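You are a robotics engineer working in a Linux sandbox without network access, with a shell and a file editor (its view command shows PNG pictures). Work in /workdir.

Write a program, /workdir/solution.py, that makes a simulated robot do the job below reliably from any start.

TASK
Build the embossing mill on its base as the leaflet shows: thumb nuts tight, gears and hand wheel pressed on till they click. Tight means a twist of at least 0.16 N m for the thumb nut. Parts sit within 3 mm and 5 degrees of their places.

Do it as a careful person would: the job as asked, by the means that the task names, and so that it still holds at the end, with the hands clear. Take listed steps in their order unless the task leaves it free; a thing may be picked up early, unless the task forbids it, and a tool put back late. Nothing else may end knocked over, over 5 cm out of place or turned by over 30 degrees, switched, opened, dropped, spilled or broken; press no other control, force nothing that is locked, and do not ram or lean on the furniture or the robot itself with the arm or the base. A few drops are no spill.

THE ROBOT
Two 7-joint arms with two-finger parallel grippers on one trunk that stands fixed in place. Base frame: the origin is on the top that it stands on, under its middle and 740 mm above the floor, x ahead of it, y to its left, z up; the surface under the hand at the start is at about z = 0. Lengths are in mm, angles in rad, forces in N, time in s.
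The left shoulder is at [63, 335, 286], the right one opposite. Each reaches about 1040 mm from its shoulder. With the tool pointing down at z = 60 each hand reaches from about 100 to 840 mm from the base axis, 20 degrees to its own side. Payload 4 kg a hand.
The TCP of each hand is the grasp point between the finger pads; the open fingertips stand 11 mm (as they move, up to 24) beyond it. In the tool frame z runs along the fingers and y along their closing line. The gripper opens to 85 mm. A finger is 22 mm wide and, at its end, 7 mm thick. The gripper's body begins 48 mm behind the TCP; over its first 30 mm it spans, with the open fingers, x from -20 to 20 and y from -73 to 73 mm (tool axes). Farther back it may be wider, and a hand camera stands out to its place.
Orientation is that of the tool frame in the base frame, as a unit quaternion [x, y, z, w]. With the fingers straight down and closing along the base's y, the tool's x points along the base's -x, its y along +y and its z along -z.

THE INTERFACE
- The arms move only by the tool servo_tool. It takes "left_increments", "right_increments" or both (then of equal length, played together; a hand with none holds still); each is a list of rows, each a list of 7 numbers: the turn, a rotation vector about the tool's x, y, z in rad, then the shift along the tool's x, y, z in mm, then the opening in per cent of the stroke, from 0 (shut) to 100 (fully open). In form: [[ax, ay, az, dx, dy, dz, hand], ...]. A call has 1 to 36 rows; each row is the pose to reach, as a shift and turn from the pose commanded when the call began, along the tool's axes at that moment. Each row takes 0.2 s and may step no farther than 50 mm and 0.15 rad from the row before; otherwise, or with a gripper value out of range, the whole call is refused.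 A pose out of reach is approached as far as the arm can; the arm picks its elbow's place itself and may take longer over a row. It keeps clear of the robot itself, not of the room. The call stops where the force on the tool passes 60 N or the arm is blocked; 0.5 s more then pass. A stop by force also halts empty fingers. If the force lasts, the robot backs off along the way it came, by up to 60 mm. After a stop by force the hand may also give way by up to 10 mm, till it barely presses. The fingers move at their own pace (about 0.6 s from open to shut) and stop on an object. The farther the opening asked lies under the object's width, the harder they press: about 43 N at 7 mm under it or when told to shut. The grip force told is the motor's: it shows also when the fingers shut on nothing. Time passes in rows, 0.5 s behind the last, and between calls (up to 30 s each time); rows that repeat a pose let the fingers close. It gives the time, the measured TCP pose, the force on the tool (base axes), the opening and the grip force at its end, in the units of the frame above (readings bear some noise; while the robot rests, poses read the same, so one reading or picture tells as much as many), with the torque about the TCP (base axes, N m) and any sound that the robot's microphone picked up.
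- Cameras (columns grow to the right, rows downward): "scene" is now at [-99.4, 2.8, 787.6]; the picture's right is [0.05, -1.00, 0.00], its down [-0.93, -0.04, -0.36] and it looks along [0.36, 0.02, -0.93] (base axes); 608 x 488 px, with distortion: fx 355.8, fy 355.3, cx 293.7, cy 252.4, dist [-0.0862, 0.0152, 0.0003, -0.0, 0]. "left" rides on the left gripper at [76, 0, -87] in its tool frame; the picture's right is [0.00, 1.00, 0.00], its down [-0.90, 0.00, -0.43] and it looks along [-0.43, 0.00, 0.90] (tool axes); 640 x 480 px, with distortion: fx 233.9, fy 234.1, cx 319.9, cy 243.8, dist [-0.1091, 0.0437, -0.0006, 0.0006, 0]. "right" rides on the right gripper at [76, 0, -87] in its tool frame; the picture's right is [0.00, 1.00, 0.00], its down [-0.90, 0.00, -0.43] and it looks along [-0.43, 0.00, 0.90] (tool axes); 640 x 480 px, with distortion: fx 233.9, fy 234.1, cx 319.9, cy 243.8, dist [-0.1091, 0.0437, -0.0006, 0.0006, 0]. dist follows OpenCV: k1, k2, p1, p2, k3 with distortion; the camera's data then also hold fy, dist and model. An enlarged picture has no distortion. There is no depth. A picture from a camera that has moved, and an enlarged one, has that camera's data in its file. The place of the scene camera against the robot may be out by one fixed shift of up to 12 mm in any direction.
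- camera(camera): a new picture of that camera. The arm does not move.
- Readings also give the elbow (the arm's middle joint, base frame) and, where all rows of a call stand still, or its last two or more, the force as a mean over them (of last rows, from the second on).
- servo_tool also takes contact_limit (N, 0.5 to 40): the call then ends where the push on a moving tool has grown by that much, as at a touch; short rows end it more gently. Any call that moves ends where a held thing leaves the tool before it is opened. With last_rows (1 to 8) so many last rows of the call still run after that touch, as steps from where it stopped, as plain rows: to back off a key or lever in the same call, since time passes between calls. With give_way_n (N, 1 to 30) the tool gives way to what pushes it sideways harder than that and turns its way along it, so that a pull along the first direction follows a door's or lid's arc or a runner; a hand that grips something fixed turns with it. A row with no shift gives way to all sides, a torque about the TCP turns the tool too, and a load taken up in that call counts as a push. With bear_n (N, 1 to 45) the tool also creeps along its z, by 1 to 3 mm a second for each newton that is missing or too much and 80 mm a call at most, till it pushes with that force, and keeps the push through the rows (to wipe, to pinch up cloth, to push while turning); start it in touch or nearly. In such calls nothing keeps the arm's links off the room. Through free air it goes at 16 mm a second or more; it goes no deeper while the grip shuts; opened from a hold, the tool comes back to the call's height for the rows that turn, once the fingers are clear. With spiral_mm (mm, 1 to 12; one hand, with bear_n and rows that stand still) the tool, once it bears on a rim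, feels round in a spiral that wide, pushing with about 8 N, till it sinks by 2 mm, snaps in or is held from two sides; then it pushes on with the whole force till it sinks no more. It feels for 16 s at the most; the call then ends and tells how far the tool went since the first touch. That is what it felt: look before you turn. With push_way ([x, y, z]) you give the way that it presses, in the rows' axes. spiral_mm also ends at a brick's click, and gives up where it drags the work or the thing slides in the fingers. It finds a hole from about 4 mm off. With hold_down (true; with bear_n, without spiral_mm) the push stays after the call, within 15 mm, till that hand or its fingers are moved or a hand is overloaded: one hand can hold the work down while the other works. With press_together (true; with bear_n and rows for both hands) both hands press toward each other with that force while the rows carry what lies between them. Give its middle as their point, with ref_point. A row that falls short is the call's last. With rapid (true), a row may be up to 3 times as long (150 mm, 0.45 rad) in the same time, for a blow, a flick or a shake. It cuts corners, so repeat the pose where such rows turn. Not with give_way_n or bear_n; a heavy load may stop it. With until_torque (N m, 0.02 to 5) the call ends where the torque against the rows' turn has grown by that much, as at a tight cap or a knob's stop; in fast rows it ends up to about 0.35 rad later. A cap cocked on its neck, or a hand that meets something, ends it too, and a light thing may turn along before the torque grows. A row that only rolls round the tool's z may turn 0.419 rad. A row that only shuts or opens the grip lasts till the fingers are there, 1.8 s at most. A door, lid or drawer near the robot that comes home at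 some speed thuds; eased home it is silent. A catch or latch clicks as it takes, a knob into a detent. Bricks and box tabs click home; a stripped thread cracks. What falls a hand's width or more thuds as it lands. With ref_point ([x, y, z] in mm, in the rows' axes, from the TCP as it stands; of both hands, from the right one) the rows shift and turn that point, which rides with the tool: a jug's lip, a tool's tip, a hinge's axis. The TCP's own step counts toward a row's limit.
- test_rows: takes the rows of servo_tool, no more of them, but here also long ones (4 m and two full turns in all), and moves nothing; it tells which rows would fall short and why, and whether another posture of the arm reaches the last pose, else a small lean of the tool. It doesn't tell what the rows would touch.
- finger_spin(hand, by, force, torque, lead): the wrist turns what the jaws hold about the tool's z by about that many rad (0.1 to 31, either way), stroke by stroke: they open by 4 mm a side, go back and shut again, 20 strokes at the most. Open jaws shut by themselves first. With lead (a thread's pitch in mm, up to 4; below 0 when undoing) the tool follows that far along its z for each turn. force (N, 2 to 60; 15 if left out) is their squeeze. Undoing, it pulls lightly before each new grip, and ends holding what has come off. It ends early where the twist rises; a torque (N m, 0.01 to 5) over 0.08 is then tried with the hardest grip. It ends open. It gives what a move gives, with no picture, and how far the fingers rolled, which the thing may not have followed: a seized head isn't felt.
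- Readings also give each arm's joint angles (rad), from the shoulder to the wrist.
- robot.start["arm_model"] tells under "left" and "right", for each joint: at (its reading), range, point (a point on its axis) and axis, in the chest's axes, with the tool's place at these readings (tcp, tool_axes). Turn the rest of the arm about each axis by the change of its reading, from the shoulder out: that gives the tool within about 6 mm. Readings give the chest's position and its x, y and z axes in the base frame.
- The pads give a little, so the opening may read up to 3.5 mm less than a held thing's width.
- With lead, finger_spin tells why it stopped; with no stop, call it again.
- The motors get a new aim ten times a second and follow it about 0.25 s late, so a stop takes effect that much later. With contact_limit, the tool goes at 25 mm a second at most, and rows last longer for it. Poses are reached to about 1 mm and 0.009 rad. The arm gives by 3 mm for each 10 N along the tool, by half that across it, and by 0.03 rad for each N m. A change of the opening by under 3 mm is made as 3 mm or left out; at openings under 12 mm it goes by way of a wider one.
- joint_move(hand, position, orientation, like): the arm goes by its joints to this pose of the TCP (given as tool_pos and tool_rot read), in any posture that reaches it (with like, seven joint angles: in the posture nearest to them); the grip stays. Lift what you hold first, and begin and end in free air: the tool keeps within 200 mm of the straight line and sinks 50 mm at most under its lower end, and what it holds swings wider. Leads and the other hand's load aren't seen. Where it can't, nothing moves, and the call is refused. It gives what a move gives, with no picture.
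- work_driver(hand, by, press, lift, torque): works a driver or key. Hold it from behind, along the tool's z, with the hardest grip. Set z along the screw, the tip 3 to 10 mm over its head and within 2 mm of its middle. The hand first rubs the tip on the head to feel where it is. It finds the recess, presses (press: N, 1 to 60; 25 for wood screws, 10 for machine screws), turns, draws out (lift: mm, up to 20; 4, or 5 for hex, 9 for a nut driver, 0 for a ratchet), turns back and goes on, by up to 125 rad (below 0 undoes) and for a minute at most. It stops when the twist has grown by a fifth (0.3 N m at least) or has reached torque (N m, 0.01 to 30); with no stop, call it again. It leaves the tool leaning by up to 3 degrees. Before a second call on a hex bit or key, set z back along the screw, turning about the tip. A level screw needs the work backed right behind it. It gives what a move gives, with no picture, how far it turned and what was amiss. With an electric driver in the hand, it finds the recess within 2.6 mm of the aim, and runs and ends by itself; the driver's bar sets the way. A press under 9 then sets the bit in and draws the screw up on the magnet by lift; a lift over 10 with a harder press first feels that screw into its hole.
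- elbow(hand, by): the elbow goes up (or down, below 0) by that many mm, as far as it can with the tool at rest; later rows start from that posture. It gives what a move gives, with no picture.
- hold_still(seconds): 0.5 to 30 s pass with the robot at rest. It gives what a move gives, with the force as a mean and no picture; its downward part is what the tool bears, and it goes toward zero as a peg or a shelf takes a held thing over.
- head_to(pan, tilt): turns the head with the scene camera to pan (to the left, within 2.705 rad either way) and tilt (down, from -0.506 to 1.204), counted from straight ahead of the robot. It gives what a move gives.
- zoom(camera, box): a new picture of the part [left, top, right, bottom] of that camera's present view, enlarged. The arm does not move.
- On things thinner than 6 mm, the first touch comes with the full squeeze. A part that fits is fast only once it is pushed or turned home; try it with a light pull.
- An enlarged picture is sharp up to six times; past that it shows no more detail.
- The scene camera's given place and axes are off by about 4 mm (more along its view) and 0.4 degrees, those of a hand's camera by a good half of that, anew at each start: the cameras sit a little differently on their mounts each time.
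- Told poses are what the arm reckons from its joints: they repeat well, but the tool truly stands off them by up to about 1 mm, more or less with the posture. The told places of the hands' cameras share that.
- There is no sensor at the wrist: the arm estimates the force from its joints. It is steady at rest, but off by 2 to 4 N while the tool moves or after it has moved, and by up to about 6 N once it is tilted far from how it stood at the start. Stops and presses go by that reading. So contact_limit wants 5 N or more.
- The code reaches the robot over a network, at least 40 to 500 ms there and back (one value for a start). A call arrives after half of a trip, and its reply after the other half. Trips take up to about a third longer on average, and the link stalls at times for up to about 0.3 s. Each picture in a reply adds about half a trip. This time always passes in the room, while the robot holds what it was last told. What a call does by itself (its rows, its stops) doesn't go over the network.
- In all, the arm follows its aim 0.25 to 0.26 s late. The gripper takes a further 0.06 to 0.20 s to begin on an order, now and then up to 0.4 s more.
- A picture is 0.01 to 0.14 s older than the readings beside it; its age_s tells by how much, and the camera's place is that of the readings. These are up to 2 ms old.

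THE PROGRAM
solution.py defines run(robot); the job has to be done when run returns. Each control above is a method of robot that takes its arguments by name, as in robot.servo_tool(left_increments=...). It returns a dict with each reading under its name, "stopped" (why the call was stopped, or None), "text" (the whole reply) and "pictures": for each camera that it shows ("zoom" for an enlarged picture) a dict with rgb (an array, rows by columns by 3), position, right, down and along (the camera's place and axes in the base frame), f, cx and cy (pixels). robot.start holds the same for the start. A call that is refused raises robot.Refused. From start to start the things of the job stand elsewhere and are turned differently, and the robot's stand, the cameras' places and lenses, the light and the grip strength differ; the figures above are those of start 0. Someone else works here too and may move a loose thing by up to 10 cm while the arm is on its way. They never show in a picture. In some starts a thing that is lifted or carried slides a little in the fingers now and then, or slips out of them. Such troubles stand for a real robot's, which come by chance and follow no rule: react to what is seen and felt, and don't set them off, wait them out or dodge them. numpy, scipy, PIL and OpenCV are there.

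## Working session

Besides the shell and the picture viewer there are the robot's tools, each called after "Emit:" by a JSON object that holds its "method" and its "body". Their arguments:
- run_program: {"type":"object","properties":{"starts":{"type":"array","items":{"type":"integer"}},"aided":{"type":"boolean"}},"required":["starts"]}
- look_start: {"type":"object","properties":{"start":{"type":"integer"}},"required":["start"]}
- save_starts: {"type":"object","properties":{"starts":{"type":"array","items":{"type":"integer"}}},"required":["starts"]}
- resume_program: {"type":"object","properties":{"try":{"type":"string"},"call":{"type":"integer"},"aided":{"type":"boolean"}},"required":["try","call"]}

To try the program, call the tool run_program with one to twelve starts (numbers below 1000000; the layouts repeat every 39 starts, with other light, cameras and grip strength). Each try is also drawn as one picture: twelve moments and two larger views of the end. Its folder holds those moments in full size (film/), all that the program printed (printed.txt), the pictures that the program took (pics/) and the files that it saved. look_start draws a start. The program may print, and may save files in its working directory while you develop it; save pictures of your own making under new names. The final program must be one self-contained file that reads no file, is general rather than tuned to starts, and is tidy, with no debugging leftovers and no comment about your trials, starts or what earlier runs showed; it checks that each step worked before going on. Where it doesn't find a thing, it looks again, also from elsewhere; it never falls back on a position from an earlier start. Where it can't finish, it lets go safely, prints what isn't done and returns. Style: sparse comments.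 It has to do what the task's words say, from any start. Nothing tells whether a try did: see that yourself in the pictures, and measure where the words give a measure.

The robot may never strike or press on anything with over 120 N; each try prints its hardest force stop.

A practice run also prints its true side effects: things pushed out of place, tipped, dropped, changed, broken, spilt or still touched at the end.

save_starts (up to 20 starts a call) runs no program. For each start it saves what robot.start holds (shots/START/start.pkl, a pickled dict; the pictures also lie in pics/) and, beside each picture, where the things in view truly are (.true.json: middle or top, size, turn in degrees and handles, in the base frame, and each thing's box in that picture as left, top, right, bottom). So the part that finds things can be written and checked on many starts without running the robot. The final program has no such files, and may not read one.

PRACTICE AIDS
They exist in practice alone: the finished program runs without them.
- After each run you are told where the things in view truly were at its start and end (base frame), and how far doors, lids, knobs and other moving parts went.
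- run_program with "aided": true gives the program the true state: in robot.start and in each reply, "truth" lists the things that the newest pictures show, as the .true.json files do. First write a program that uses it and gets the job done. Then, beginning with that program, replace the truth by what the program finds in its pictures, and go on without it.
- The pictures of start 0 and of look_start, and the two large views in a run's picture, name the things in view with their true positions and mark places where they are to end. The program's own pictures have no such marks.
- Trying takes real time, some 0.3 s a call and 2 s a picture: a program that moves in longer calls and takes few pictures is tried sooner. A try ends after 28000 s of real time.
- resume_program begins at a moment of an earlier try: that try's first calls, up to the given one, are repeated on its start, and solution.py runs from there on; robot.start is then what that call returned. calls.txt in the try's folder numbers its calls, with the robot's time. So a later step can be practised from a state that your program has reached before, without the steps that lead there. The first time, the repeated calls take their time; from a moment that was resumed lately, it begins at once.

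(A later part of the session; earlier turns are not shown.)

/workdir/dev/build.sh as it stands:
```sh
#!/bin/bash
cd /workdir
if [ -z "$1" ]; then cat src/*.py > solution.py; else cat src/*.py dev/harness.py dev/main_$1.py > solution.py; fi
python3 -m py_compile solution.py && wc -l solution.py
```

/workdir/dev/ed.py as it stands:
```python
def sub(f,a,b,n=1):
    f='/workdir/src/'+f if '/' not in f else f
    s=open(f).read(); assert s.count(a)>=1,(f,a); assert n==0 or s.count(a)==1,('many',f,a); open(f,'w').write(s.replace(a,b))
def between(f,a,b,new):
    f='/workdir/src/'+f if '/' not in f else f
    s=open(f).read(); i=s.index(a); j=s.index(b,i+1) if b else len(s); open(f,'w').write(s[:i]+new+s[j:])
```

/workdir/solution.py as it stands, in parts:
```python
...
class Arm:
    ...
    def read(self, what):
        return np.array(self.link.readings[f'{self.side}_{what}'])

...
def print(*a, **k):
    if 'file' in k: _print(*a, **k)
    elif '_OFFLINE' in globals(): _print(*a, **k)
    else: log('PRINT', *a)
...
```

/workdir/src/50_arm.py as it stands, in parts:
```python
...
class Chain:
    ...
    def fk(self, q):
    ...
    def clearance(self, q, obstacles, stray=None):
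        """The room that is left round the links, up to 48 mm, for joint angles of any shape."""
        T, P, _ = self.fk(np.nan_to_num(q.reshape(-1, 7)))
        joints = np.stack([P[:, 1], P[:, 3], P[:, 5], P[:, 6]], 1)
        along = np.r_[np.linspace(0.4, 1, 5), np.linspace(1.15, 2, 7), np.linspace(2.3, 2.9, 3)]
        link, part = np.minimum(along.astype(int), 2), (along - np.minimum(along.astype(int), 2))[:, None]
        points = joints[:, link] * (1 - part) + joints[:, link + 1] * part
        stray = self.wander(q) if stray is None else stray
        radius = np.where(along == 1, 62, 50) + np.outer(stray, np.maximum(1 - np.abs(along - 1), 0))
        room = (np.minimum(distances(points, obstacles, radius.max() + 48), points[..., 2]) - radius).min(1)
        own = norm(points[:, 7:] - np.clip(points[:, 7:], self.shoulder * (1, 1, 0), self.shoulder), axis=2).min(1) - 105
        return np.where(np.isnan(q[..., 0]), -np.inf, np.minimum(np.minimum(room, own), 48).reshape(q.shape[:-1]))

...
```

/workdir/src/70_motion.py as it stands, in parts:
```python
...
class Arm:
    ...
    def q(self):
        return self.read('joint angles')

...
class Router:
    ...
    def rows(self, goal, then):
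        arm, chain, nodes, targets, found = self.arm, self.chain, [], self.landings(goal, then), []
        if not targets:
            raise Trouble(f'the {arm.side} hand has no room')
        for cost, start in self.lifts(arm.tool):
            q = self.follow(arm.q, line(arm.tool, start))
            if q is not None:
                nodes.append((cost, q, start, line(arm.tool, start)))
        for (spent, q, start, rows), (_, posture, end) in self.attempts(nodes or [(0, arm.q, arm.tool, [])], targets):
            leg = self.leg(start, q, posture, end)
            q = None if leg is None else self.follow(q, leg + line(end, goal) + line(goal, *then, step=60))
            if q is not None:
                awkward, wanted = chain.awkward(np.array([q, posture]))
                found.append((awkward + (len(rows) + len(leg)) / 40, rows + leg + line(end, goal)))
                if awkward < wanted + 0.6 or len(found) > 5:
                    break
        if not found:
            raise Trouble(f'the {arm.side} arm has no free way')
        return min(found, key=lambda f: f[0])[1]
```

View /workdir/runs/044_start229/film.png

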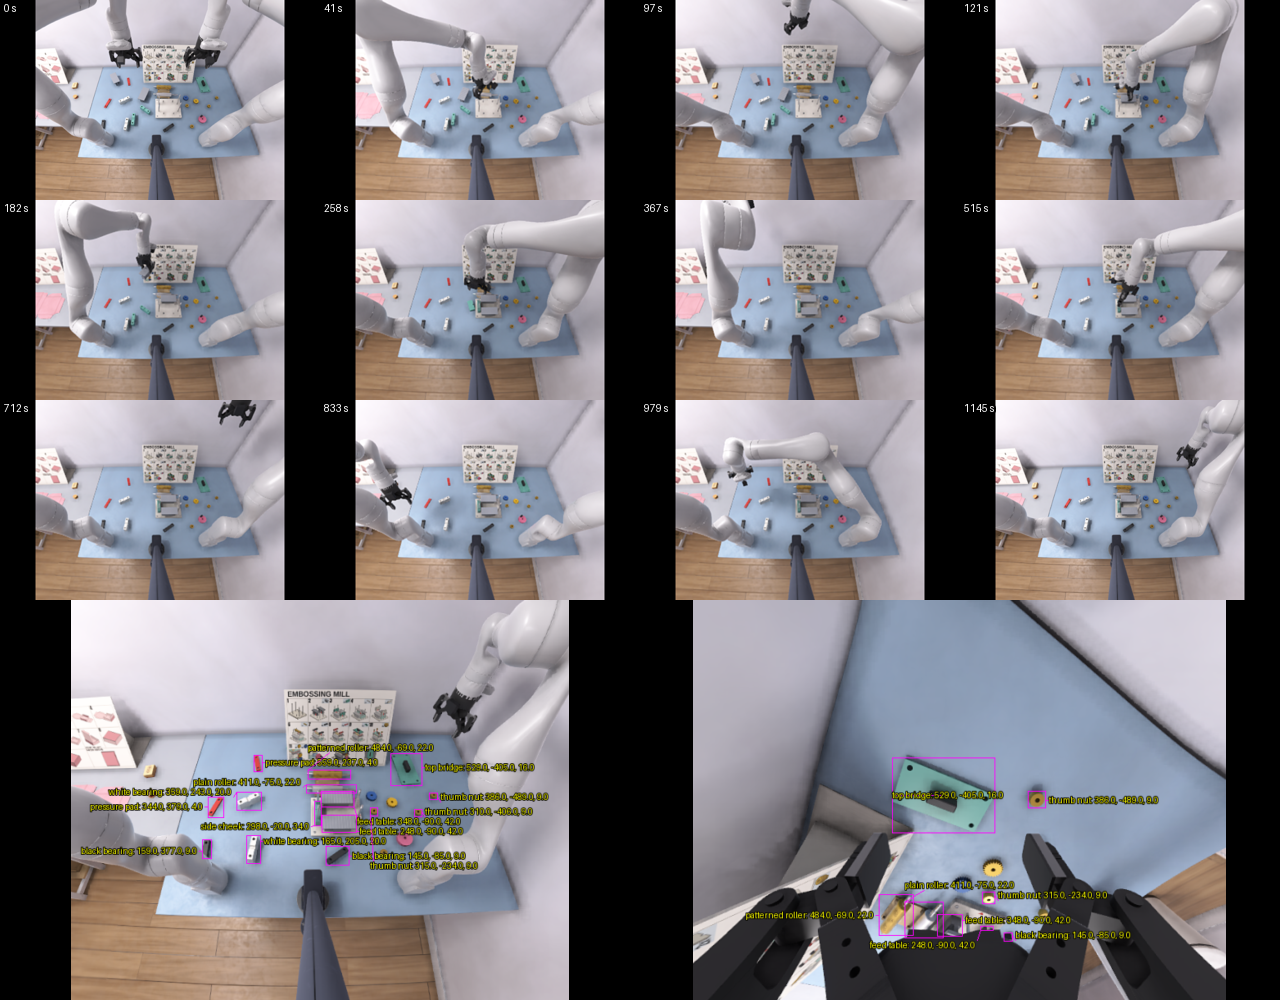

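```bash
cd /workdir && dev/l 044_start229 260 630 250 | grep -E "cheek|PRINT|choose" | grep -v "trace side cheek . \[\]" | cut -c1-260 | head -40; grep -n "LEAFLET" src/*.py; grep -h "17b" -A60 runs/044_start231/log.txt | grep -E "finger_spin|text|RESULT|offset|=====" | cut -c1-250 | head -50
```

```text
562 update 17 [('side cheek', 556.5, -436.8, 42.0, -87, 'r1t90', 1.11)]
569 trace side cheek 4 [(570.9, -423.5, 20.6, 'r2t89', 0.59)] (2s)
569 choose ('side cheek', 'right', 5.48, 'grasp', ([ -2.81, -16.69, 20. , 20.3 , 116.54, 116.54]), 'tilt', 20, 'open', (56.0), 'rel', 0.0, 'RELOCATE') (1.6s)
589 PRINT SEARCH
src/30_parts.py:135:LEAFLET = Shape([Solid((-8, 25), 211, (0, 297), edged=False), Solid((25, 110), 150, (50, 200), edged=False)])
src/60_world.py:185:        self.furniture = [(LEAFLET, max(places, key=contrast))]
[378 1390s r2099] ===== 17b again
[383 1400s r2108]    text: left joints allow a turn about the tool's z of: [1.92, -6.283]
[384 1411s r2121] finger_spin left 0 {'by': 12.566370614359172, 'lead': 1.25, 'torque': 0.24} [328.3, 79.5, 159.5] gap 38.3 F [-1.0, -1.8, -3.0] err [ 0.  0.  0. -0.  0. -0.] STOP the twist at the wrist rose to the torque asked for 
[384 1411s r2121]    text: fingers rolled: 0.017 | strokes: 2 | stopped: the twist at the wrist rose to the torque asked for
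[385 1423s r2133] finger_spin left 0 {'by': 1.5707963267948966, 'lead': 1.25, 'torque': 0.24} [328.4, 79.5, 159.4] gap 38.3 F [-1.4, -1.6, -5.3] err [ 0.  0.  0.  0. -0.  0.] STOP the twist at the wrist rose to the torque asked for 
[385 1423s r2133]    text: fingers rolled: 0.017 | strokes: 2 | stopped: the twist at the wrist rose to the torque asked for
[387 1424s r2135] offset ('thumb nut', 0.9, array([-0.18,  0.13, -0.33,  0.21,  0.43,  0.  ])) (0.9s)
[392 1431s r2142]    text: left joints allow a turn about the tool's z of: [2.269, -6.283]
[393 1442s r2157] finger_spin left 0 {'by': 12.566370614359172, 'lead': 1.25, 'torque': 0.24} [267.3, 79.5, 158.8] gap 38.3 F [-1.2, -0.5, -1.2] err [ 0.  0.  0. -0. -0.  0.] STOP the twist at the wrist rose to the torque asked for 
[393 1442s r2157]    text: fingers rolled: 0.017 | strokes: 2 | stopped: the twist at the wrist rose to the torque asked for
[394 1454s r2171] finger_spin left 0 {'by': 1.5707963267948966, 'lead': 1.25, 'torque': 0.24} [267.3, 79.4, 158.6] gap 38.3 F [-0.4, -1.0, -1.3] err [ 0.  0.  0. -0.  0. -0.] STOP the twist at the wrist rose to the torque asked for 
[394 1454s r2171]    text: fingers rolled: 0.017 | strokes: 2 | stopped: the twist at the wrist rose to the torque asked for
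[396 1455s r2173] offset ('thumb nut', 0.9, array([ 0.4 ,  0.53, -0.46,  0.23,  0.75,  0.  ])) (1.1s)
[401 1462s r2183]    text: left joints allow a turn about the tool's z of: [1.745, -6.109]
[402 1473s r2196] finger_spin left 0 {'by': 12.566370614359172, 'lead': 1.25, 'torque': 0.24} [328.1, -60.2, 159.8] gap 39.2 F [-2.2, -1.7, -3.7] err [ 0.  0.  0.  0. -0. -0.] STOP the twist at the wrist rose to the torque asked for 
[402 1473s r2196]    text: fingers rolled: 0.035 | strokes: 2 | stopped: the twist at the wrist rose to the torque asked for
[403 1485s r2211] finger_spin left 0 {'by': 1.5707963267948966, 'lead': 1.25, 'torque': 0.24} [328.0, -60.4, 159.6] gap 38.3 F [-0.1, -2.0, -2.5] err [ 0.  0.  0. -0. -0. -0.] STOP the twist at the wrist rose to the torque asked for 
[403 1485s r2211]    text: fingers rolled: 0.035 | strokes: 2 | stopped: the twist at the wrist rose to the torque asked for
[405 1486s r2213] offset ('thumb nut', 0.89, array([-0.04,  0.08, -0.88,  0.26,  0.47, -0.  ])) (0.9s)
[410 1493s r2222]    text: left joints allow a turn about the tool's z of: [2.094, -5.934]
[411 1504s r2238] finger_spin left 0 {'by': 12.566370614359172, 'lead': 1.25, 'torque': 0.24} [266.6, -60.2, 158.8] gap 39.2 F [-1.6, -1.2, -4.1] err [ 0.  0.  0. -0.  0. -0.] STOP the twist at the wrist rose to the torque asked for 
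[411 1504s r2238]    text: fingers rolled: 0.035 | strokes: 2 | stopped: the twist at the wrist rose to the torque asked for
[412 1516s r2254] finger_spin left 0 {'by': 1.5707963267948966, 'lead': 1.25, 'torque': 0.24} [266.0, -60.0, 158.5] gap 38.3 F [-0.9, -0.9, -5.7] err [ 0.  0.  0. -0. -0. -0.] STOP the twist at the wrist rose to the torque asked for 
[414 1517s r2256] ===== 18 yellow gear
[443 1565s r2350]    text: right joints allow a turn about the tool's z of: [5.934, -2.793]
[444 1567s r2372]    text: right joints allow a turn about the tool's z of: [5.934, -2.793] | heard: snap
[446 1570s r2397]    text: right joints allow a turn about the tool's z of: [5.934, -2.793] | stopped in row 1 (right hand): the held thing left the tool; the commanded pose is now the measured one
[447 1571s r2398] RESULT True
[447 1571s r2398] ===== 19 blue gear
```

```bash
cd /workdir && for d in runs/044_start*; do echo "$d $(awk '/17b again/{f=1} /===== 18/{f=0} f' $d/log.txt | grep -oE "rolled: [0-9.]+" | cut -d' ' -f2 | tr '\n' ' ') | $(grep -E "RESULT" $d/log.txt | awk '{print $5}' | sort | uniq -c | tr '\n' ' ') snaps $(grep -c 'HEARD snap' $d/log.txt) $(grep -oE 'HEARD [a-z]+' $d/log.txt | sort | uniq -c | tr '\n' ' ')"; done; grep -h "fingers rolled" runs/044_start231/log.txt | head -24 | cut -c1-200
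```

```text
runs/044_start226 0.035 0.0 0.017 0.017 0.017 0.017 0.017 0.0  |      21 True  snaps 3       3 HEARD snap       1 HEARD thud 
runs/044_start227 0.017 0.0 0.035 0.017 0.035 0.035 0.017 0.035  |      21 True  snaps 3       3 HEARD snap 
runs/044_start228 0.035 0.017 0.017 0.017 0.017 0.0 0.035 0.0  |      21 True  snaps 3       3 HEARD snap 
runs/044_start229  |       3 True       1 f'p{n}')  snaps 0       2 HEARD thud 
runs/044_start230 0.017 0.0 0.035 0.017 0.017 0.0 0.035 0.0  |      21 True  snaps 3       3 HEARD snap 
runs/044_start231 0.017 0.017 0.017 0.017 0.035 0.035 0.035 0.035  |      21 True  snaps 3       3 HEARD snap 
runs/044_start232 0.017 0.017 0.017 0.017 0.035 0.035 0.017 0.017  |      21 True  snaps 3       3 HEARD snap 
runs/044_start233 0.035 0.035 0.035 0.035 0.017 0.017 0.017 0.0  |      21 True  snaps 3       3 HEARD snap 
runs/044_start234 0.017 0.0 0.017 0.017 0.035 0.0 0.0 0.035  |      21 True  snaps 3       3 HEARD snap 
runs/044_start252 0.035 0.0 0.017 0.017 0.017 0.035 0.017 0.017  |      21 True  snaps 3       3 HEARD snap 
runs/044_start253 0.035 0.017 0.035 0.035 0.017 0.017 0.035 0.035  |      21 True  snaps 3       3 HEARD snap 
runs/044_start259 0.035 0.017 0.017 0.0 0.035 0.017 0.035 0.0  |      21 True  snaps 3       3 HEARD snap 
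[299 566s r1043]    text: fingers rolled: 12.566 | strokes: 5
[300 626s r1131]    text: fingers rolled: 12.566 | strokes: 5
[301 693s r1224]    text: fingers rolled: 11.938 | strokes: 6 | stopped: the twist at the wrist rose to the torque asked for
[302 704s r1239]    text: fingers rolled: 0.017 | strokes: 2 | stopped: the twist at the wrist rose to the torque asked for
[322 792s r1366]    text: fingers rolled: 12.566 | strokes: 6
[323 853s r1455]    text: fingers rolled: 12.566 | strokes: 6
[324 921s r1551]    text: fingers rolled: 11.938 | strokes: 7 | stopped: the twist at the wrist rose to the torque asked for
[325 932s r1571]    text: fingers rolled: 0.035 | strokes: 2 | stopped: the twist at the wrist rose to the torque asked for
[343 1010s r1665]    text: fingers rolled: 12.566 | strokes: 5
[344 1070s r1735]    text: fingers rolled: 12.566 | strokes: 5
[345 1130s r1812]    text: fingers rolled: 12.566 | strokes: 5
[346 1142s r1825]    text: fingers rolled: 0.017 | strokes: 2 | stopped: the twist at the wrist rose to the torque asked for
[347 1154s r1839]    text: fingers rolled: 0.017 | strokes: 2 | stopped: the twist at the wrist rose to the torque asked for
[372 1240s r1930]    text: fingers rolled: 12.566 | strokes: 5
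[373 1299s r1990]    text: fingers rolled: 12.566 | strokes: 5
[374 1357s r2053]    text: fingers rolled: 12.566 | strokes: 5
[375 1378s r2080]    text: fingers rolled: 0.035 | strokes: 2 | stopped: the twist at the wrist rose to the torque asked for
[376 1389s r2097]    text: fingers rolled: 0.035 | strokes: 2 | stopped: the twist at the wrist rose to the torque asked for
[384 1411s r2121]    text: fingers rolled: 0.017 | strokes: 2 | stopped: the twist at the wrist rose to the torque asked for
[385 1423s r2133]    text: fingers rolled: 0.017 | strokes: 2 | stopped: the twist at the wrist rose to the torque asked for
[393 1442s r2157]    text: fingers rolled: 0.017 | strokes: 2 | stopped: the twist at the wrist rose to the torque asked for
[394 1454s r2171]    text: fingers rolled: 0.017 | strokes: 2 | stopped: the twist at the wrist rose to the torque asked for
[402 1473s r2196]    text: fingers rolled: 0.035 | strokes: 2 | stopped: the twist at the wrist rose to the torque asked for
[403 1485s r2211]    text: fingers rolled: 0.035 | strokes: 2 | stopped: the twist at the wrist rose to the torque asked for
```

```bash
cd /workdir && dev/build.sh && (python3 -m pyflakes solution.py 2>&1 | head); sed -n 1,85p solution.py; grep -nE "open\(|pickle|os\.|time\.|truth|#" solution.py | cut -c1-200; awk '{ if (length($0)>m) m=length($0)} END {print m}' solution.py
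```

```text
2396 solution.py
python3.13: No module named pyflakes
"""Builds the embossing mill: finds each part, plans a grasp that also suits its seat, fits it and checks it."""
import collections
import contextlib
import copy
import functools
import itertools

import cv2
import numpy as np
from numpy import pi
from numpy.linalg import inv, norm
from scipy.optimize import least_squares
from scipy.spatial import cKDTree
from scipy.spatial.transform import Rotation

X, Y, Z = np.eye(3)


class Trouble(Exception):
    """A step did not work; it may be tried again."""


class Hopeless(Exception):
    """Every way to go on has been tried."""


@contextlib.contextmanager
def excused():
    try:
        yield
    except Trouble as trouble:
        print(f'{trouble}; trying another way')


def frame(R=np.eye(3), p=(0, 0, 0)):
    T = np.eye(4)
    T[:3, :3], T[:3, 3] = R, p
    return T


def shift(*p):
    return frame(p=np.ravel(p))


def turn(vector):
    return frame(Rotation.from_rotvec(vector).as_matrix())


def nudge(x):
    return shift(x[:3]) @ turn(x[3:6])


def carry(T, points):
    return np.asarray(points, float) @ T[:3, :3].T + T[:3, 3]


def unit(v):
    return v / norm(v, axis=-1, keepdims=True)


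def rotvec(T):
    return Rotation.from_matrix(T[..., :3, :3]).as_rotvec()


def angle(A, B):
    """By how much two poses are turned against each other."""
    return np.arccos(np.clip(((A[..., :3, :3] * B[..., :3, :3]).sum((-1, -2)) - 1) / 2, -1, 1))


def apart(A, B):
    return norm(A[..., :3, 3] - B[..., :3, 3], axis=-1)


def between(A, B, t):
    return frame(A[:3, :3], A[:3, 3] + t * (B[:3, 3] - A[:3, 3])) @ turn(t * rotvec(inv(A) @ B))


def spaced(lo, hi, step):
    n = max(1, int(round((hi - lo) / step)))
    return lo + (np.arange(n) + 0.5) * (hi - lo) / n


# ---------------------------------------------------------------- shapes

class Solid:
83:# ---------------------------------------------------------------- shapes
233:# ---------------------------------------------------------------- pictures
350:# ---------------------------------------------------------------- the kit
351:# Mill frame: origin under the middle of the base, x along the feed, y along the rollers, the gears at -y.
525:# ---------------------------------------------------------------- finding things
527:# Ranges of lightness, redness and blueness, as logarithms of the ratio to the bench top's own colour.
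570:            # Where the picture is clipped, the pale colours look alike.
714:# ---------------------------------------------------------------- the robot's build
876:# ---------------------------------------------------------------- what stands where
1047:        # Glare can bleach the end that no wall shades.
1163:# ---------------------------------------------------------------- moving and looking
1295:                # What the fingertips only pushed on counts as held, so its parting ends the call.
1506:# ---------------------------------------------------------------- choosing a grasp
1689:# ---------------------------------------------------------------- seating a part
1980:# ---------------------------------------------------------------- the job
2098:                # Parts close to the mill go first, since they get harder to reach as it grows.
152
```

```bash
cd /workdir && python3 - <<'E'
import ast,re,collections
src=open('solution.py').read(); t=ast.parse(src)
names=collections.Counter(re.findall(r'[A-Za-z_]\w*',src))
for n in ast.walk(t):
    if isinstance(n,(ast.FunctionDef,ast.ClassDef)) and names[n.name]<2: print('unused def',n.name)
    if isinstance(n,ast.Name) and isinstance(n.ctx,ast.Store) and names[n.id]<2: print('unused',n.id,n.lineno)
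    if isinstance(n,ast.Attribute) and isinstance(n.ctx,ast.Store) and names[n.attr]<2: print('unused attr',n.attr,n.lineno)
    if isinstance(n,(ast.Import,ast.ImportFrom)):
        for a in n.names:
            if names[a.asname or a.name]<2: print('unused import',a.name)
for f in ast.walk(t):
    if isinstance(f,ast.FunctionDef):
        loads={n.id for n in ast.walk(f) if isinstance(n,ast.Name) and isinstance(n.ctx,ast.Load)}
        for n in ast.walk(f):
            if isinstance(n,ast.Name) and isinstance(n.ctx,ast.Store) and n.id not in loads and n.id!='_': print('unused local',f.name,n.id)
        for a in f.args.args:
            if a.arg not in loads and a.arg!='self': print('unused arg',f.name,a.arg)
E
```

```text
unused def __call__
unused local clearance T
unused local rows spent
```

```bash
cd /workdir && python3 - <<'E'
exec(open('dev/ed.py').read())
sub('src/50_arm.py','''        T, P, _ = self.fk(np.nan_to_num(q.reshape(-1, 7)))''','''        P = self.fk(np.nan_to_num(q.reshape(-1, 7)))[1]''')
sub('src/70_motion.py','''        for (spent, q, start, rows), (_, posture, end) in self.attempts''','''        for (_, q, start, rows), (_, posture, end) in self.attempts''')
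E
dev/build.sh && cp -r src bak/src_045 && cp solution.py bak/final_045.py
```

```text
2396 solution.py
```

Emit:
{"method": "run_program", "body": {"starts": [235,236,237,238,239,240,241,242,243,244,245,246]}}

```text
start 235: the program ran to its end; ended at 1840 s after 610 calls; force stops 0; side effects: none; picture: runs/045_start235/film.png
truly, at the start (base frame, mm): side cheek middle [401.0, 342.0, 20.0], turned 137.0 degrees; side cheek middle [454.0, 460.0, 20.0], turned -28.0 degrees; white bearing middle [295.0, 595.0, 20.0], turned 116.0 degrees; white bearing middle [362.0, 451.0, 20.0], turned 90.0 degrees; black bearing middle [206.0, 206.0, 9.0], turned 156.0 degrees; black bearing middle [566.0, 452.0, 9.0], turned 140.0 degrees; pressure pad middle [246.0, 362.0, 4.0], turned 9.0 degrees; pressure pad middle [156.0, 466.0, 4.0], turned 93.0 degrees; feed table middle [490.0, 330.0, 28.0], turned -89.0 degrees; feed table middle [565.0, 573.0, 28.0], turned 122.0 degrees; plain roller middle [416.0, 124.0, 22.0], turned 178.0 degrees; patterned roller middle [488.0, 125.0, 22.0], turned 177.0 degrees; top bridge middle [410.0, -250.0, 16.0], turned 110.0 degrees; thumb nut middle [261.0, 241.0, 9.0], turned -91.0 degrees; thumb nut middle [227.0, -9.0, 9.0], turned 135.0 degrees; thumb nut middle [424.0, -48.0, 9.0], turned -177.0 degrees
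truly, at the end (base frame, mm): side cheek middle [298.0, 181.0, 34.0], turned 90.0 degrees; side cheek middle [298.0, 40.0, 34.0], turned -90.0 degrees; white bearing middle [298.0, 40.0, 74.0], turned 90.0 degrees; white bearing middle [298.0, 181.0, 74.0], turned 90.0 degrees; black bearing middle [299.0, 41.0, 103.0], turned 90.0 degrees; black bearing middle [298.0, 181.0, 103.0], turned 90.0 degrees; pressure pad middle [297.0, 179.0, 115.0], turned 90.0 degrees; pressure pad middle [298.0, 40.0, 115.0], turned 91.0 degrees; feed table middle [248.0, 110.0, 42.0], turned -90.0 degrees; feed table middle [347.0, 111.0, 42.0], turned 90.0 degrees; plain roller middle [298.0, 97.0, 54.0], turned -180.0 degrees; patterned roller middle [298.0, 106.0, 93.0], turned -180.0 degrees; top bridge middle [298.0, 109.0, 135.0], turned 90.0 degrees; thumb nut middle [268.0, 180.0, 137.0], turned -90.0 degrees; thumb nut middle [328.0, 180.0, 137.0], turned 135.0 degrees; thumb nut middle [328.0, 40.0, 137.0], turned -178.0 degrees
The mill is built.

start 236: the program ran to its end; ended at 2164 s after 627 calls; force stops 0; side effects: none; picture: runs/045_start236/film.png
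truly, at the start (base frame, mm): side cheek middle [448.0, 270.0, 20.0], turned -179.0 degrees; side cheek middle [267.0, -37.0, 20.0], turned 106.0 degrees; white bearing middle [193.0, 249.0, 20.0], turned -45.0 degrees; white bearing middle [100.0, 140.0, 20.0], turned -43.0 degrees; black bearing middle [114.0, 30.0, 9.0], turned 2.0 degrees; black bearing middle [224.0, 39.0, 9.0], turned -56.0 degrees; pressure pad middle [304.0, 239.0, 4.0], turned 68.0 degrees; pressure pad middle [223.0, 144.0, 4.0], turned -50.0 degrees; feed table middle [500.0, 50.0, 28.0], turned -89.0 degrees; feed table middle [390.0, -2.0, 28.0], turned 179.0 degrees; plain roller middle [415.0, -223.0, 22.0], turned -165.0 degrees; patterned roller middle [485.0, -202.0, 22.0], turned -167.0 degrees; top bridge middle [555.0, -557.0, 16.0], turned 135.0 degrees; thumb nut middle [243.0, -306.0, 9.0], turned -1.0 degrees; thumb nut middle [264.0, -360.0, 9.0], turned -170.0 degrees; thumb nut middle [326.0, -351.0, 9.0], turned 17.0 degrees
truly, at the end (base frame, mm): side cheek middle [299.0, -260.0, 34.0], turned -90.0 degrees; side cheek middle [298.0, -119.0, 34.0], turned 90.0 degrees; white bearing middle [298.0, -119.0, 74.0], turned -90.0 degrees; white bearing middle [299.0, -260.0, 74.0], turned 90.0 degrees; black bearing middle [299.0, -259.0, 103.0], turned -90.0 degrees; black bearing middle [299.0, -119.0, 103.0], turned -90.0 degrees; pressure pad middle [299.0, -259.0, 115.0], turned 90.0 degrees; pressure pad middle [298.0, -120.0, 115.0], turned -90.0 degrees; feed table middle [248.0, -190.0, 42.0], turned 90.0 degrees; feed table middle [348.0, -189.0, 42.0], turned 90.0 degrees; plain roller middle [299.0, -203.0, 54.0], turned -180.0 degrees; patterned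 roller middle [298.0, -194.0, 93.0], turned -179.0 degrees; top bridge middle [298.0, -189.0, 135.0], turned 90.0 degrees; thumb nut middle [328.0, -260.0, 137.0], turned 2.0 degrees; thumb nut middle [268.0, -260.0, 137.0], turned -170.0 degrees; thumb nut middle [268.0, -120.0, 137.0], turned 16.0 degrees
the white bearing left the fingers; trying again
the blue gear left the fingers; trying again
The mill is built.

start 237: the program ran to its end; ended at 2217 s after 806 calls; force stops 0; side effects: none; picture: runs/045_start237/film.png
truly, at the start (base frame, mm): side cheek middle [161.0, 395.0, 20.0], turned -92.0 degrees; side cheek middle [389.0, 471.0, 20.0], turned -119.0 degrees; white bearing middle [238.0, 273.0, 20.0], turned -82.0 degrees; white bearing middle [73.0, 212.0, 20.0], turned -15.0 degrees; black bearing middle [161.0, 61.0, 9.0], turned -39.0 degrees; black bearing middle [333.0, 346.0, 9.0], turned 69.0 degrees; pressure pad middle [470.0, 174.0, 4.0], turned -121.0 degrees; pressure pad middle [520.0, 282.0, 4.0], turned 175.0 degrees; feed table middle [282.0, 207.0, 28.0], turned -9.0 degrees; feed table middle [534.0, 440.0, 28.0], turned 166.0 degrees; plain roller middle [433.0, -18.0, 22.0], turned -178.0 degrees; patterned roller middle [506.0, -12.0, 22.0], turned -179.0 degrees; top bridge middle [462.0, -357.0, 16.0], turned 107.0 degrees; thumb nut middle [321.0, -351.0, 9.0], turned 106.0 degrees; thumb nut middle [166.0, -107.0, 9.0], turned 44.0 degrees; thumb nut middle [221.0, -145.0, 9.0], turned 27.0 degrees
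truly, at the end (base frame, mm): side cheek middle [298.0, -60.0, 34.0], turned -90.0 degrees; side cheek middle [298.0, 81.0, 34.0], turned -90.0 degrees; white bearing middle [298.0, 81.0, 74.0], turned -90.0 degrees; white bearing middle [298.0, -59.0, 74.0], turned -90.0 degrees; black bearing middle [298.0, -59.0, 103.0], turned -90.0 degrees; black bearing middle [298.0, 81.0, 103.0], turned 90.0 degrees; pressure pad middle [298.0, 81.0, 115.0], turned -90.0 degrees; pressure pad middle [298.0, -59.0, 115.0], turned 90.0 degrees; feed table middle [348.0, 11.0, 42.0], turned -90.0 degrees; feed table middle [248.0, 10.0, 42.0], turned 90.0 degrees; plain roller middle [299.0, -3.0, 54.0], turned -177.0 degrees; patterned roller middle [298.0, 6.0, 93.0], turned -179.0 degrees; top bridge middle [298.0, 10.0, 135.0], turned 90.0 degrees; thumb nut middle [268.0, 80.0, 137.0], turned 105.0 degrees; thumb nut middle [268.0, -60.0, 137.0], turned 94.0 degrees; thumb nut middle [328.0, -60.0, 137.0], turned 29.0 degrees
the feed table left the fingers; trying again
the top bridge left the fingers; trying again
the thumb nut left the fingers; trying again
the hand wheel left the fingers; trying again
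The mill is built.

start 238: the program ran to its end; ended at 1838 s after 617 calls; force stops 0; side effects: none; picture: runs/045_start238/film.png
truly, at the start (base frame, mm): side cheek middle [290.0, 300.0, 20.0], turned -158.0 degrees; side cheek middle [409.0, 500.0, 20.0], turned -50.0 degrees; white bearing middle [42.0, 155.0, 20.0], turned 81.0 degrees; white bearing middle [397.0, 436.0, 20.0], turned 88.0 degrees; black bearing middle [553.0, 433.0, 9.0], turned -18.0 degrees; black bearing middle [200.0, 384.0, 9.0], turned 60.0 degrees; pressure pad middle [433.0, 366.0, 4.0], turned 63.0 degrees; pressure pad middle [134.0, 219.0, 4.0], turned -61.0 degrees; feed table middle [492.0, 182.0, 28.0], turned -83.0 degrees; feed table middle [312.0, 161.0, 28.0], turned -90.0 degrees; plain roller middle [425.0, 1.0, 22.0], turned -179.0 degrees; patterned roller middle [498.0, 5.0, 22.0], turned 179.0 degrees; top bridge middle [492.0, -342.0, 16.0], turned -7.0 degrees; thumb nut middle [476.0, -148.0, 9.0], turned -82.0 degrees; thumb nut middle [478.0, -448.0, 9.0], turned 120.0 degrees; thumb nut middle [365.0, -167.0, 9.0], turned 175.0 degrees
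truly, at the end (base frame, mm): side cheek middle [299.0, -60.0, 34.0], turned -90.0 degrees; side cheek middle [298.0, 81.0, 34.0], turned -90.0 degrees; white bearing middle [299.0, -60.0, 74.0], turned 90.0 degrees; white bearing middle [298.0, 81.0, 74.0], turned 90.0 degrees; black bearing middle [298.0, 81.0, 103.0], turned -90.0 degrees; black bearing middle [299.0, -59.0, 103.0], turned 90.0 degrees; pressure pad middle [298.0, 81.0, 115.0], turned 90.0 degrees; pressure pad middle [299.0, -59.0, 115.0], turned -90.0 degrees; feed table middle [248.0, 11.0, 42.0], turned -90.0 degrees; feed table middle [349.0, 11.0, 42.0], turned -90.0 degrees; plain roller middle [298.0, -3.0, 54.0], turned -179.0 degrees; patterned roller middle [298.0, 6.0, 93.0], turned -179.0 degrees; top bridge middle [298.0, 10.0, 135.0], turned -90.0 degrees; thumb nut middle [268.0, -60.0, 137.0], turned -83.0 degrees; thumb nut middle [268.0, 80.0, 137.0], turned 120.0 degrees; thumb nut middle [328.0, -60.0, 137.0], turned 179.0 degrees
the fingers did not close on the white bearing; trying again
The mill is built.

start 239: the program ran to its end; ended at 1745 s after 535 calls; force stops 0; side effects: none; picture: runs/045_start239/film.png
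truly, at the start (base frame, mm): side cheek middle [156.0, 52.0, 20.0], turned 3.0 degrees; side cheek middle [98.0, 198.0, 20.0], turned 22.0 degrees; white bearing middle [133.0, -70.0, 20.0], turned -9.0 degrees; white bearing middle [380.0, 298.0, 20.0], turned 78.0 degrees; black bearing middle [564.0, 339.0, 9.0], turned -76.0 degrees; black bearing middle [206.0, 151.0, 9.0], turned -34.0 degrees; pressure pad middle [214.0, 298.0, 4.0], turned -125.0 degrees; pressure pad middle [491.0, 175.0, 4.0], turned 58.0 degrees; feed table middle [326.0, 419.0, 28.0], turned 139.0 degrees; feed table middle [366.0, 190.0, 28.0], turned -14.0 degrees; plain roller middle [359.0, -114.0, 22.0], turned 179.0 degrees; patterned roller middle [431.0, -113.0, 22.0], turned 177.0 degrees; top bridge middle [453.0, -445.0, 16.0], turned 102.0 degrees; thumb nut middle [376.0, -255.0, 9.0], turned 78.0 degrees; thumb nut middle [223.0, -262.0, 9.0], turned 90.0 degrees; thumb nut middle [353.0, -493.0, 9.0], turned 140.0 degrees
truly, at the end (base frame, mm): side cheek middle [248.0, 31.0, 34.0], turned 90.0 degrees; side cheek middle [248.0, -110.0, 34.0], turned 90.0 degrees; white bearing middle [248.0, 31.0, 74.0], turned -90.0 degrees; white bearing middle [249.0, -110.0, 74.0], turned 90.0 degrees; black bearing middle [248.0, 31.0, 103.0], turned -90.0 degrees; black bearing middle [249.0, -110.0, 103.0], turned -90.0 degrees; pressure pad middle [249.0, 30.0, 115.0], turned -90.0 degrees; pressure pad middle [249.0, -110.0, 115.0], turned 90.0 degrees; feed table middle [198.0, -40.0, 42.0], turned 90.0 degrees; feed table middle [298.0, -41.0, 42.0], turned -90.0 degrees; plain roller middle [248.0, -53.0, 54.0], turned -173.0 degrees; patterned roller middle [248.0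, -44.0, 93.0], turned -179.0 degrees; top bridge middle [248.0, -39.0, 135.0], turned 90.0 degrees; thumb nut middle [278.0, 30.0, 137.0], turned 77.0 degrees; thumb nut middle [278.0, -110.0, 137.0], turned 92.0 degrees; thumb nut middle [218.0, 30.0, 137.0], turned 139.0 degrees
The mill is built.

start 240: the program ran to its end; ended at 1964 s after 623 calls; force stops 0; side effects: none; picture: runs/045_start240/film.png
truly, at the start (base frame, mm): side cheek middle [166.0, -199.0, 20.0], turned 118.0 degrees; side cheek middle [610.0, 119.0, 20.0], turned 175.0 degrees; white bearing middle [95.0, -34.0, 20.0], turned -13.0 degrees; white bearing middle [205.0, -2.0, 20.0], turned 71.0 degrees; black bearing middle [158.0, 146.0, 9.0], turned -160.0 degrees; black bearing middle [433.0, 76.0, 9.0], turned -70.0 degrees; pressure pad middle [523.0, 112.0, 4.0], turned 27.0 degrees; pressure pad middle [327.0, 16.0, 4.0], turned -5.0 degrees; feed table middle [510.0, -21.0, 28.0], turned -88.0 degrees; feed table middle [553.0, 247.0, 28.0], turned -162.0 degrees; plain roller middle [437.0, -204.0, 22.0], turned -175.0 degrees; patterned roller middle [509.0, -195.0, 22.0], turned -177.0 degrees; top bridge middle [496.0, -603.0, 16.0], turned 2.0 degrees; thumb nut middle [465.0, -406.0, 9.0], turned -117.0 degrees; thumb nut middle [316.0, -464.0, 9.0], turned 79.0 degrees; thumb nut middle [448.0, -354.0, 9.0], turned -138.0 degrees
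truly, at the end (base frame, mm): side cheek middle [298.0, -119.0, 34.0], turned 90.0 degrees; side cheek middle [298.0, -260.0, 34.0], turned 90.0 degrees; white bearing middle [299.0, -260.0, 74.0], turned -90.0 degrees; white bearing middle [298.0, -119.0, 74.0], turned 90.0 degrees; black bearing middle [299.0, -260.0, 103.0], turned 90.0 degrees; black bearing middle [298.0, -119.0, 103.0], turned -90.0 degrees; pressure pad middle [299.0, -120.0, 115.0], turned 91.0 degrees; pressure pad middle [298.0, -259.0, 115.0], turned -90.0 degrees; feed table middle [248.0, -190.0, 42.0], turned -90.0 degrees; feed table middle [348.0, -190.0, 42.0], turned 90.0 degrees; plain roller middle [298.0, -203.0, 54.0], turned -169.0 degrees; patterned roller middle [299.0, -194.0, 93.0], turned -179.0 degrees; top bridge middle [298.0, -190.0, 135.0], turned 90.0 degrees; thumb nut middle [268.0, -120.0, 137.0], turned -116.0 degrees; thumb nut middle [328.0, -260.0, 137.0], turned 80.0 degrees; thumb nut middle [328.0, -120.0, 137.0], turned -137.0 degrees
The mill is built.

start 241: the program ran to its end; ended at 1735 s after 562 calls; force stops 0; side effects: none; picture: runs/045_start241/film.png
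truly, at the start (base frame, mm): side cheek middle [117.0, 52.0, 20.0], turned 82.0 degrees; side cheek middle [86.0, -131.0, 20.0], turned 39.0 degrees; white bearing middle [167.0, 226.0, 20.0], turned -6.0 degrees; white bearing middle [387.0, 133.0, 20.0], turned -87.0 degrees; black bearing middle [197.0, -83.0, 9.0], turned 108.0 degrees; black bearing middle [336.0, 6.0, 9.0], turned -44.0 degrees; pressure pad middle [546.0, 99.0, 4.0], turned 104.0 degrees; pressure pad middle [417.0, 42.0, 4.0], turned 151.0 degrees; feed table middle [401.0, 256.0, 28.0], turned 125.0 degrees; feed table middle [595.0, 197.0, 28.0], turned -103.0 degrees; plain roller middle [421.0, -178.0, 22.0], turned -163.0 degrees; patterned roller middle [489.0, -153.0, 22.0], turned -164.0 degrees; top bridge middle [475.0, -439.0, 16.0], turned -93.0 degrees; thumb nut middle [390.0, -639.0, 9.0], turned 6.0 degrees; thumb nut middle [178.0, -258.0, 9.0], turned -171.0 degrees; thumb nut middle [294.0, -487.0, 9.0], turned -147.0 degrees
truly, at the end (base frame, mm): side cheek middle [299.0, -260.0, 34.0], turned -90.0 degrees; side cheek middle [298.0, -119.0, 34.0], turned 90.0 degrees; white bearing middle [299.0, -260.0, 74.0], turned 90.0 degrees; white bearing middle [299.0, -119.0, 74.0], turned -90.0 degrees; black bearing middle [299.0, -119.0, 103.0], turned 90.0 degrees; black bearing middle [299.0, -260.0, 103.0], turned -90.0 degrees; pressure pad middle [299.0, -120.0, 115.0], turned 90.0 degrees; pressure pad middle [297.0, -260.0, 115.0], turned 89.0 degrees; feed table middle [248.0, -190.0, 42.0], turned 90.0 degrees; feed table middle [348.0, -190.0, 42.0], turned -90.0 degrees; plain roller middle [298.0, -203.0, 54.0], turned -180.0 degrees; patterned roller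 middle [299.0, -194.0, 93.0], turned -180.0 degrees; top bridge middle [298.0, -190.0, 135.0], turned -90.0 degrees; thumb nut middle [328.0, -120.0, 137.0], turned 9.0 degrees; thumb nut middle [328.0, -260.0, 137.0], turned -170.0 degrees; thumb nut middle [268.0, -120.0, 137.0], turned -145.0 degrees
the side cheek left the fingers; trying again
The mill is built.

start 242: the program ran to its end; ended at 1796 s after 613 calls; force stops 0; side effects: none; picture: runs/045_start242/film.png
truly, at the start (base frame, mm): side cheek middle [173.0, 368.0, 20.0], turned 9.0 degrees; side cheek middle [303.0, 291.0, 20.0], turned -93.0 degrees; white bearing middle [231.0, 554.0, 20.0], turned -174.0 degrees; white bearing middle [496.0, 507.0, 20.0], turned 84.0 degrees; black bearing middle [329.0, 559.0, 9.0], turned -153.0 degrees; black bearing middle [150.0, 224.0, 9.0], turned 8.0 degrees; pressure pad middle [576.0, 413.0, 4.0], turned 39.0 degrees; pressure pad middle [259.0, 370.0, 4.0], turned -178.0 degrees; feed table middle [479.0, 316.0, 28.0], turned -76.0 degrees; feed table middle [440.0, 437.0, 28.0], turned 169.0 degrees; plain roller middle [426.0, 133.0, 22.0], turned -176.0 degrees; patterned roller middle [498.0, 141.0, 22.0], turned -177.0 degrees; top bridge middle [512.0, -204.0, 16.0], turned -166.0 degrees; thumb nut middle [487.0, -20.0, 9.0], turned -65.0 degrees; thumb nut middle [410.0, -300.0, 9.0], turned 84.0 degrees; thumb nut middle [242.0, -192.0, 9.0], turned 145.0 degrees
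truly, at the end (base frame, mm): side cheek middle [299.0, 181.0, 34.0], turned -90.0 degrees; side cheek middle [299.0, 40.0, 34.0], turned -90.0 degrees; white bearing middle [299.0, 40.0, 74.0], turned -90.0 degrees; white bearing middle [298.0, 181.0, 74.0], turned 90.0 degrees; black bearing middle [299.0, 181.0, 103.0], turned -90.0 degrees; black bearing middle [299.0, 41.0, 103.0], turned 90.0 degrees; pressure pad middle [299.0, 181.0, 115.0], turned 90.0 degrees; pressure pad middle [299.0, 41.0, 115.0], turned -90.0 degrees; feed table middle [348.0, 111.0, 42.0], turned -90.0 degrees; feed table middle [248.0, 110.0, 42.0], turned 90.0 degrees; plain roller middle [299.0, 97.0, 54.0], turned -180.0 degrees; patterned roller middle [298.0, 106.0, 93.0], turned -179.0 degrees; top bridge middle [298.0, 110.0, 135.0], turned -90.0 degrees; thumb nut middle [268.0, 180.0, 137.0], turned -61.0 degrees; thumb nut middle [328.0, 180.0, 137.0], turned 88.0 degrees; thumb nut middle [328.0, 40.0, 137.0], turned 149.0 degrees
the fingers did not close on the side cheek; trying again
The mill is built.

start 243: the program ran to its end; ended at 1734 s after 571 calls; force stops 0; side effects: none; picture: runs/045_start243/film.png
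truly, at the start (base frame, mm): side cheek middle [208.0, 72.0, 20.0], turned -86.0 degrees; side cheek middle [174.0, -9.0, 20.0], turned -23.0 degrees; white bearing middle [401.0, 123.0, 20.0], turned -80.0 degrees; white bearing middle [269.0, 222.0, 20.0], turned -76.0 degrees; black bearing middle [417.0, 432.0, 9.0], turned -98.0 degrees; black bearing middle [397.0, 358.0, 9.0], turned -122.0 degrees; pressure pad middle [452.0, 68.0, 4.0], turned -87.0 degrees; pressure pad middle [225.0, 281.0, 4.0], turned -102.0 degrees; feed table middle [644.0, 229.0, 28.0], turned 90.0 degrees; feed table middle [403.0, 242.0, 28.0], turned 119.0 degrees; plain roller middle [437.0, -104.0, 22.0], turned -175.0 degrees; patterned roller middle [509.0, -95.0, 22.0], turned -177.0 degrees; top bridge middle [165.0, -560.0, 16.0], turned 0.0 degrees; thumb nut middle [342.0, -334.0, 9.0], turned 35.0 degrees; thumb nut middle [284.0, -360.0, 9.0], turned -177.0 degrees; thumb nut middle [512.0, -495.0, 9.0], turned -155.0 degrees
truly, at the end (base frame, mm): side cheek middle [298.0, -160.0, 34.0], turned -90.0 degrees; side cheek middle [298.0, -19.0, 34.0], turned -90.0 degrees; white bearing middle [298.0, -19.0, 74.0], turned -90.0 degrees; white bearing middle [298.0, -159.0, 74.0], turned -90.0 degrees; black bearing middle [298.0, -159.0, 103.0], turned -90.0 degrees; black bearing middle [298.0, -19.0, 103.0], turned -90.0 degrees; pressure pad middle [297.0, -20.0, 115.0], turned -89.0 degrees; pressure pad middle [299.0, -159.0, 115.0], turned -90.0 degrees; feed table middle [248.0, -89.0, 42.0], turned 90.0 degrees; feed table middle [348.0, -89.0, 42.0], turned 89.0 degrees; plain roller middle [298.0, -103.0, 54.0], turned -179.0 degrees; patterned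 roller middle [298.0, -94.0, 93.0], turned -179.0 degrees; top bridge middle [298.0, -90.0, 135.0], turned 91.0 degrees; thumb nut middle [328.0, -160.0, 137.0], turned 34.0 degrees; thumb nut middle [268.0, -160.0, 137.0], turned -177.0 degrees; thumb nut middle [328.0, -20.0, 137.0], turned -158.0 degrees
The mill is built.

start 244: the program ran to its end; ended at 1989 s after 680 calls; force stops 0; side effects: none; picture: runs/045_start244/film.png
truly, at the start (base frame, mm): side cheek middle [245.0, -62.0, 20.0], turned 20.0 degrees; side cheek middle [427.0, 595.0, 20.0], turned -98.0 degrees; white bearing middle [195.0, 544.0, 20.0], turned -94.0 degrees; white bearing middle [171.0, 216.0, 20.0], turned 97.0 degrees; black bearing middle [252.0, 296.0, 9.0], turned -31.0 degrees; black bearing middle [361.0, 280.0, 9.0], turned 48.0 degrees; pressure pad middle [226.0, 403.0, 4.0], turned 65.0 degrees; pressure pad middle [349.0, 421.0, 4.0], turned 135.0 degrees; feed table middle [488.0, 317.0, 28.0], turned -86.0 degrees; feed table middle [601.0, 449.0, 28.0], turned -38.0 degrees; plain roller middle [415.0, 76.0, 22.0], turned -164.0 degrees; patterned roller middle [484.0, 98.0, 22.0], turned -166.0 degrees; top bridge middle [429.0, -223.0, 16.0], turned -122.0 degrees; thumb nut middle [93.0, -233.0, 9.0], turned -144.0 degrees; thumb nut middle [146.0, 111.0, 9.0], turned -58.0 degrees; thumb nut middle [514.0, -33.0, 9.0], turned -146.0 degrees
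truly, at the end (base frame, mm): side cheek middle [298.0, 181.0, 34.0], turned 90.0 degrees; side cheek middle [298.0, 40.0, 34.0], turned -90.0 degrees; white bearing middle [298.0, 40.0, 74.0], turned -90.0 degrees; white bearing middle [298.0, 181.0, 74.0], turned 90.0 degrees; black bearing middle [298.0, 40.0, 103.0], turned -90.0 degrees; black bearing middle [298.0, 181.0, 103.0], turned 90.0 degrees; pressure pad middle [298.0, 41.0, 115.0], turned 90.0 degrees; pressure pad middle [298.0, 180.0, 115.0], turned 90.0 degrees; feed table middle [348.0, 109.0, 42.0], turned -90.0 degrees; feed table middle [248.0, 110.0, 42.0], turned -90.0 degrees; plain roller middle [298.0, 97.0, 54.0], turned -180.0 degrees; patterned roller middle [298.0, 106.0, 93.0], turned -180.0 degrees; top bridge middle [298.0, 110.0, 135.0], turned -90.0 degrees; thumb nut middle [268.0, 40.0, 137.0], turned -144.0 degrees; thumb nut middle [268.0, 180.0, 137.0], turned -58.0 degrees; thumb nut middle [328.0, 180.0, 137.0], turned -146.0 degrees
the side cheek left the fingers; trying again
The mill is built.

start 245: the program ran to its end; ended at 1956 s after 586 calls; force stops 0; side effects: none; picture: runs/045_start245/film.png
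truly, at the start (base frame, mm): side cheek middle [440.0, 223.0, 20.0], turned 88.0 degrees; side cheek middle [329.0, 270.0, 20.0], turned -57.0 degrees; white bearing middle [159.0, 215.0, 20.0], turned -44.0 degrees; white bearing middle [540.0, 506.0, 20.0], turned 72.0 degrees; black bearing middle [225.0, -20.0, 9.0], turned 110.0 degrees; black bearing middle [188.0, 504.0, 9.0], turned 111.0 degrees; pressure pad middle [277.0, 491.0, 4.0], turned -1.0 degrees; pressure pad middle [370.0, 401.0, 4.0], turned -164.0 degrees; feed table middle [472.0, 339.0, 28.0], turned -92.0 degrees; feed table middle [642.0, 433.0, 28.0], turned -3.0 degrees; plain roller middle [420.0, 84.0, 22.0], turned 179.0 degrees; patterned roller middle [492.0, 86.0, 22.0], turned 177.0 degrees; top bridge middle [443.0, -171.0, 16.0], turned -59.0 degrees; thumb nut middle [295.0, -82.0, 9.0], turned -112.0 degrees; thumb nut middle [184.0, -182.0, 9.0], turned 76.0 degrees; thumb nut middle [323.0, -7.0, 9.0], turned 72.0 degrees
truly, at the end (base frame, mm): side cheek middle [298.0, 40.0, 34.0], turned 90.0 degrees; side cheek middle [298.0, 181.0, 34.0], turned -90.0 degrees; white bearing middle [298.0, 40.0, 74.0], turned -90.0 degrees; white bearing middle [298.0, 181.0, 74.0], turned 90.0 degrees; black bearing middle [298.0, 40.0, 103.0], turned 90.0 degrees; black bearing middle [298.0, 181.0, 103.0], turned 90.0 degrees; pressure pad middle [298.0, 40.0, 115.0], turned -90.0 degrees; pressure pad middle [297.0, 181.0, 115.0], turned -90.0 degrees; feed table middle [348.0, 110.0, 42.0], turned -90.0 degrees; feed table middle [248.0, 110.0, 42.0], turned -90.0 degrees; plain roller middle [298.0, 97.0, 54.0], turned -180.0 degrees; patterned roller middle [298.0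, 106.0, 93.0], turned -179.0 degrees; top bridge middle [298.0, 111.0, 135.0], turned -90.0 degrees; thumb nut middle [268.0, 180.0, 137.0], turned -114.0 degrees; thumb nut middle [328.0, 180.0, 137.0], turned 76.0 degrees; thumb nut middle [268.0, 40.0, 137.0], turned 71.0 degrees
the pressure pad left the fingers; trying again
The mill is built.

start 246: the program ran to its end; ended at 2916 s after 1146 calls; force stops 0; side effects: none; picture: runs/045_start246/film.png
truly, at the start (base frame, mm): side cheek middle [180.0, 346.0, 20.0], turned -148.0 degrees; side cheek middle [512.0, 523.0, 20.0], turned 15.0 degrees; white bearing middle [379.0, 296.0, 20.0], turned 78.0 degrees; white bearing middle [377.0, 228.0, 20.0], turned -74.0 degrees; black bearing middle [146.0, 88.0, 9.0], turned -48.0 degrees; black bearing middle [134.0, 229.0, 9.0], turned 15.0 degrees; pressure pad middle [72.0, 434.0, 4.0], turned 138.0 degrees; pressure pad middle [207.0, 202.0, 4.0], turned -179.0 degrees; feed table middle [399.0, 406.0, 28.0], turned -120.0 degrees; feed table middle [239.0, 586.0, 28.0], turned 148.0 degrees; plain roller middle [420.0, 50.0, 22.0], turned -175.0 degrees; patterned roller middle [492.0, 59.0, 22.0], turned -177.0 degrees; top bridge middle [459.0, -257.0, 16.0], turned 6.0 degrees; thumb nut middle [312.0, -226.0, 9.0], turned 144.0 degrees; thumb nut middle [328.0, -46.0, 9.0], turned -92.0 degrees; thumb nut middle [379.0, -163.0, 9.0], turned -66.0 degrees
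truly, at the end (base frame, mm): side cheek middle [298.0, 181.0, 34.0], turned 90.0 degrees; side cheek middle [298.0, 41.0, 34.0], turned 90.0 degrees; white bearing middle [298.0, 41.0, 74.0], turned 90.0 degrees; white bearing middle [298.0, 181.0, 74.0], turned -90.0 degrees; black bearing middle [298.0, 41.0, 103.0], turned -90.0 degrees; black bearing middle [298.0, 181.0, 103.0], turned -90.0 degrees; pressure pad middle [297.0, 40.0, 115.0], turned 90.0 degrees; pressure pad middle [298.0, 180.0, 115.0], turned -90.0 degrees; feed table middle [349.0, 111.0, 42.0], turned -90.0 degrees; feed table middle [248.0, 109.0, 42.0], turned 90.0 degrees; plain roller middle [298.0, 97.0, 54.0], turned -2.0 degrees; patterned roller middle [298.0, 106.0, 93.0], turned -179.0 degrees; top bridge middle [298.0, 111.0, 135.0], turned -90.0 degrees; thumb nut middle [328.0, 40.0, 137.0], turned 142.0 degrees; thumb nut middle [268.0, 40.0, 137.0], turned -91.0 degrees; thumb nut middle [268.0, 180.0, 137.0], turned -64.0 degrees
the fingers did not close on the side cheek; trying again
the right arm fell short: None; trying again
the right arm fell short: None; trying again
the blue gear left the fingers; trying again
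the blue gear left the fingers; trying again
The mill is built.
```

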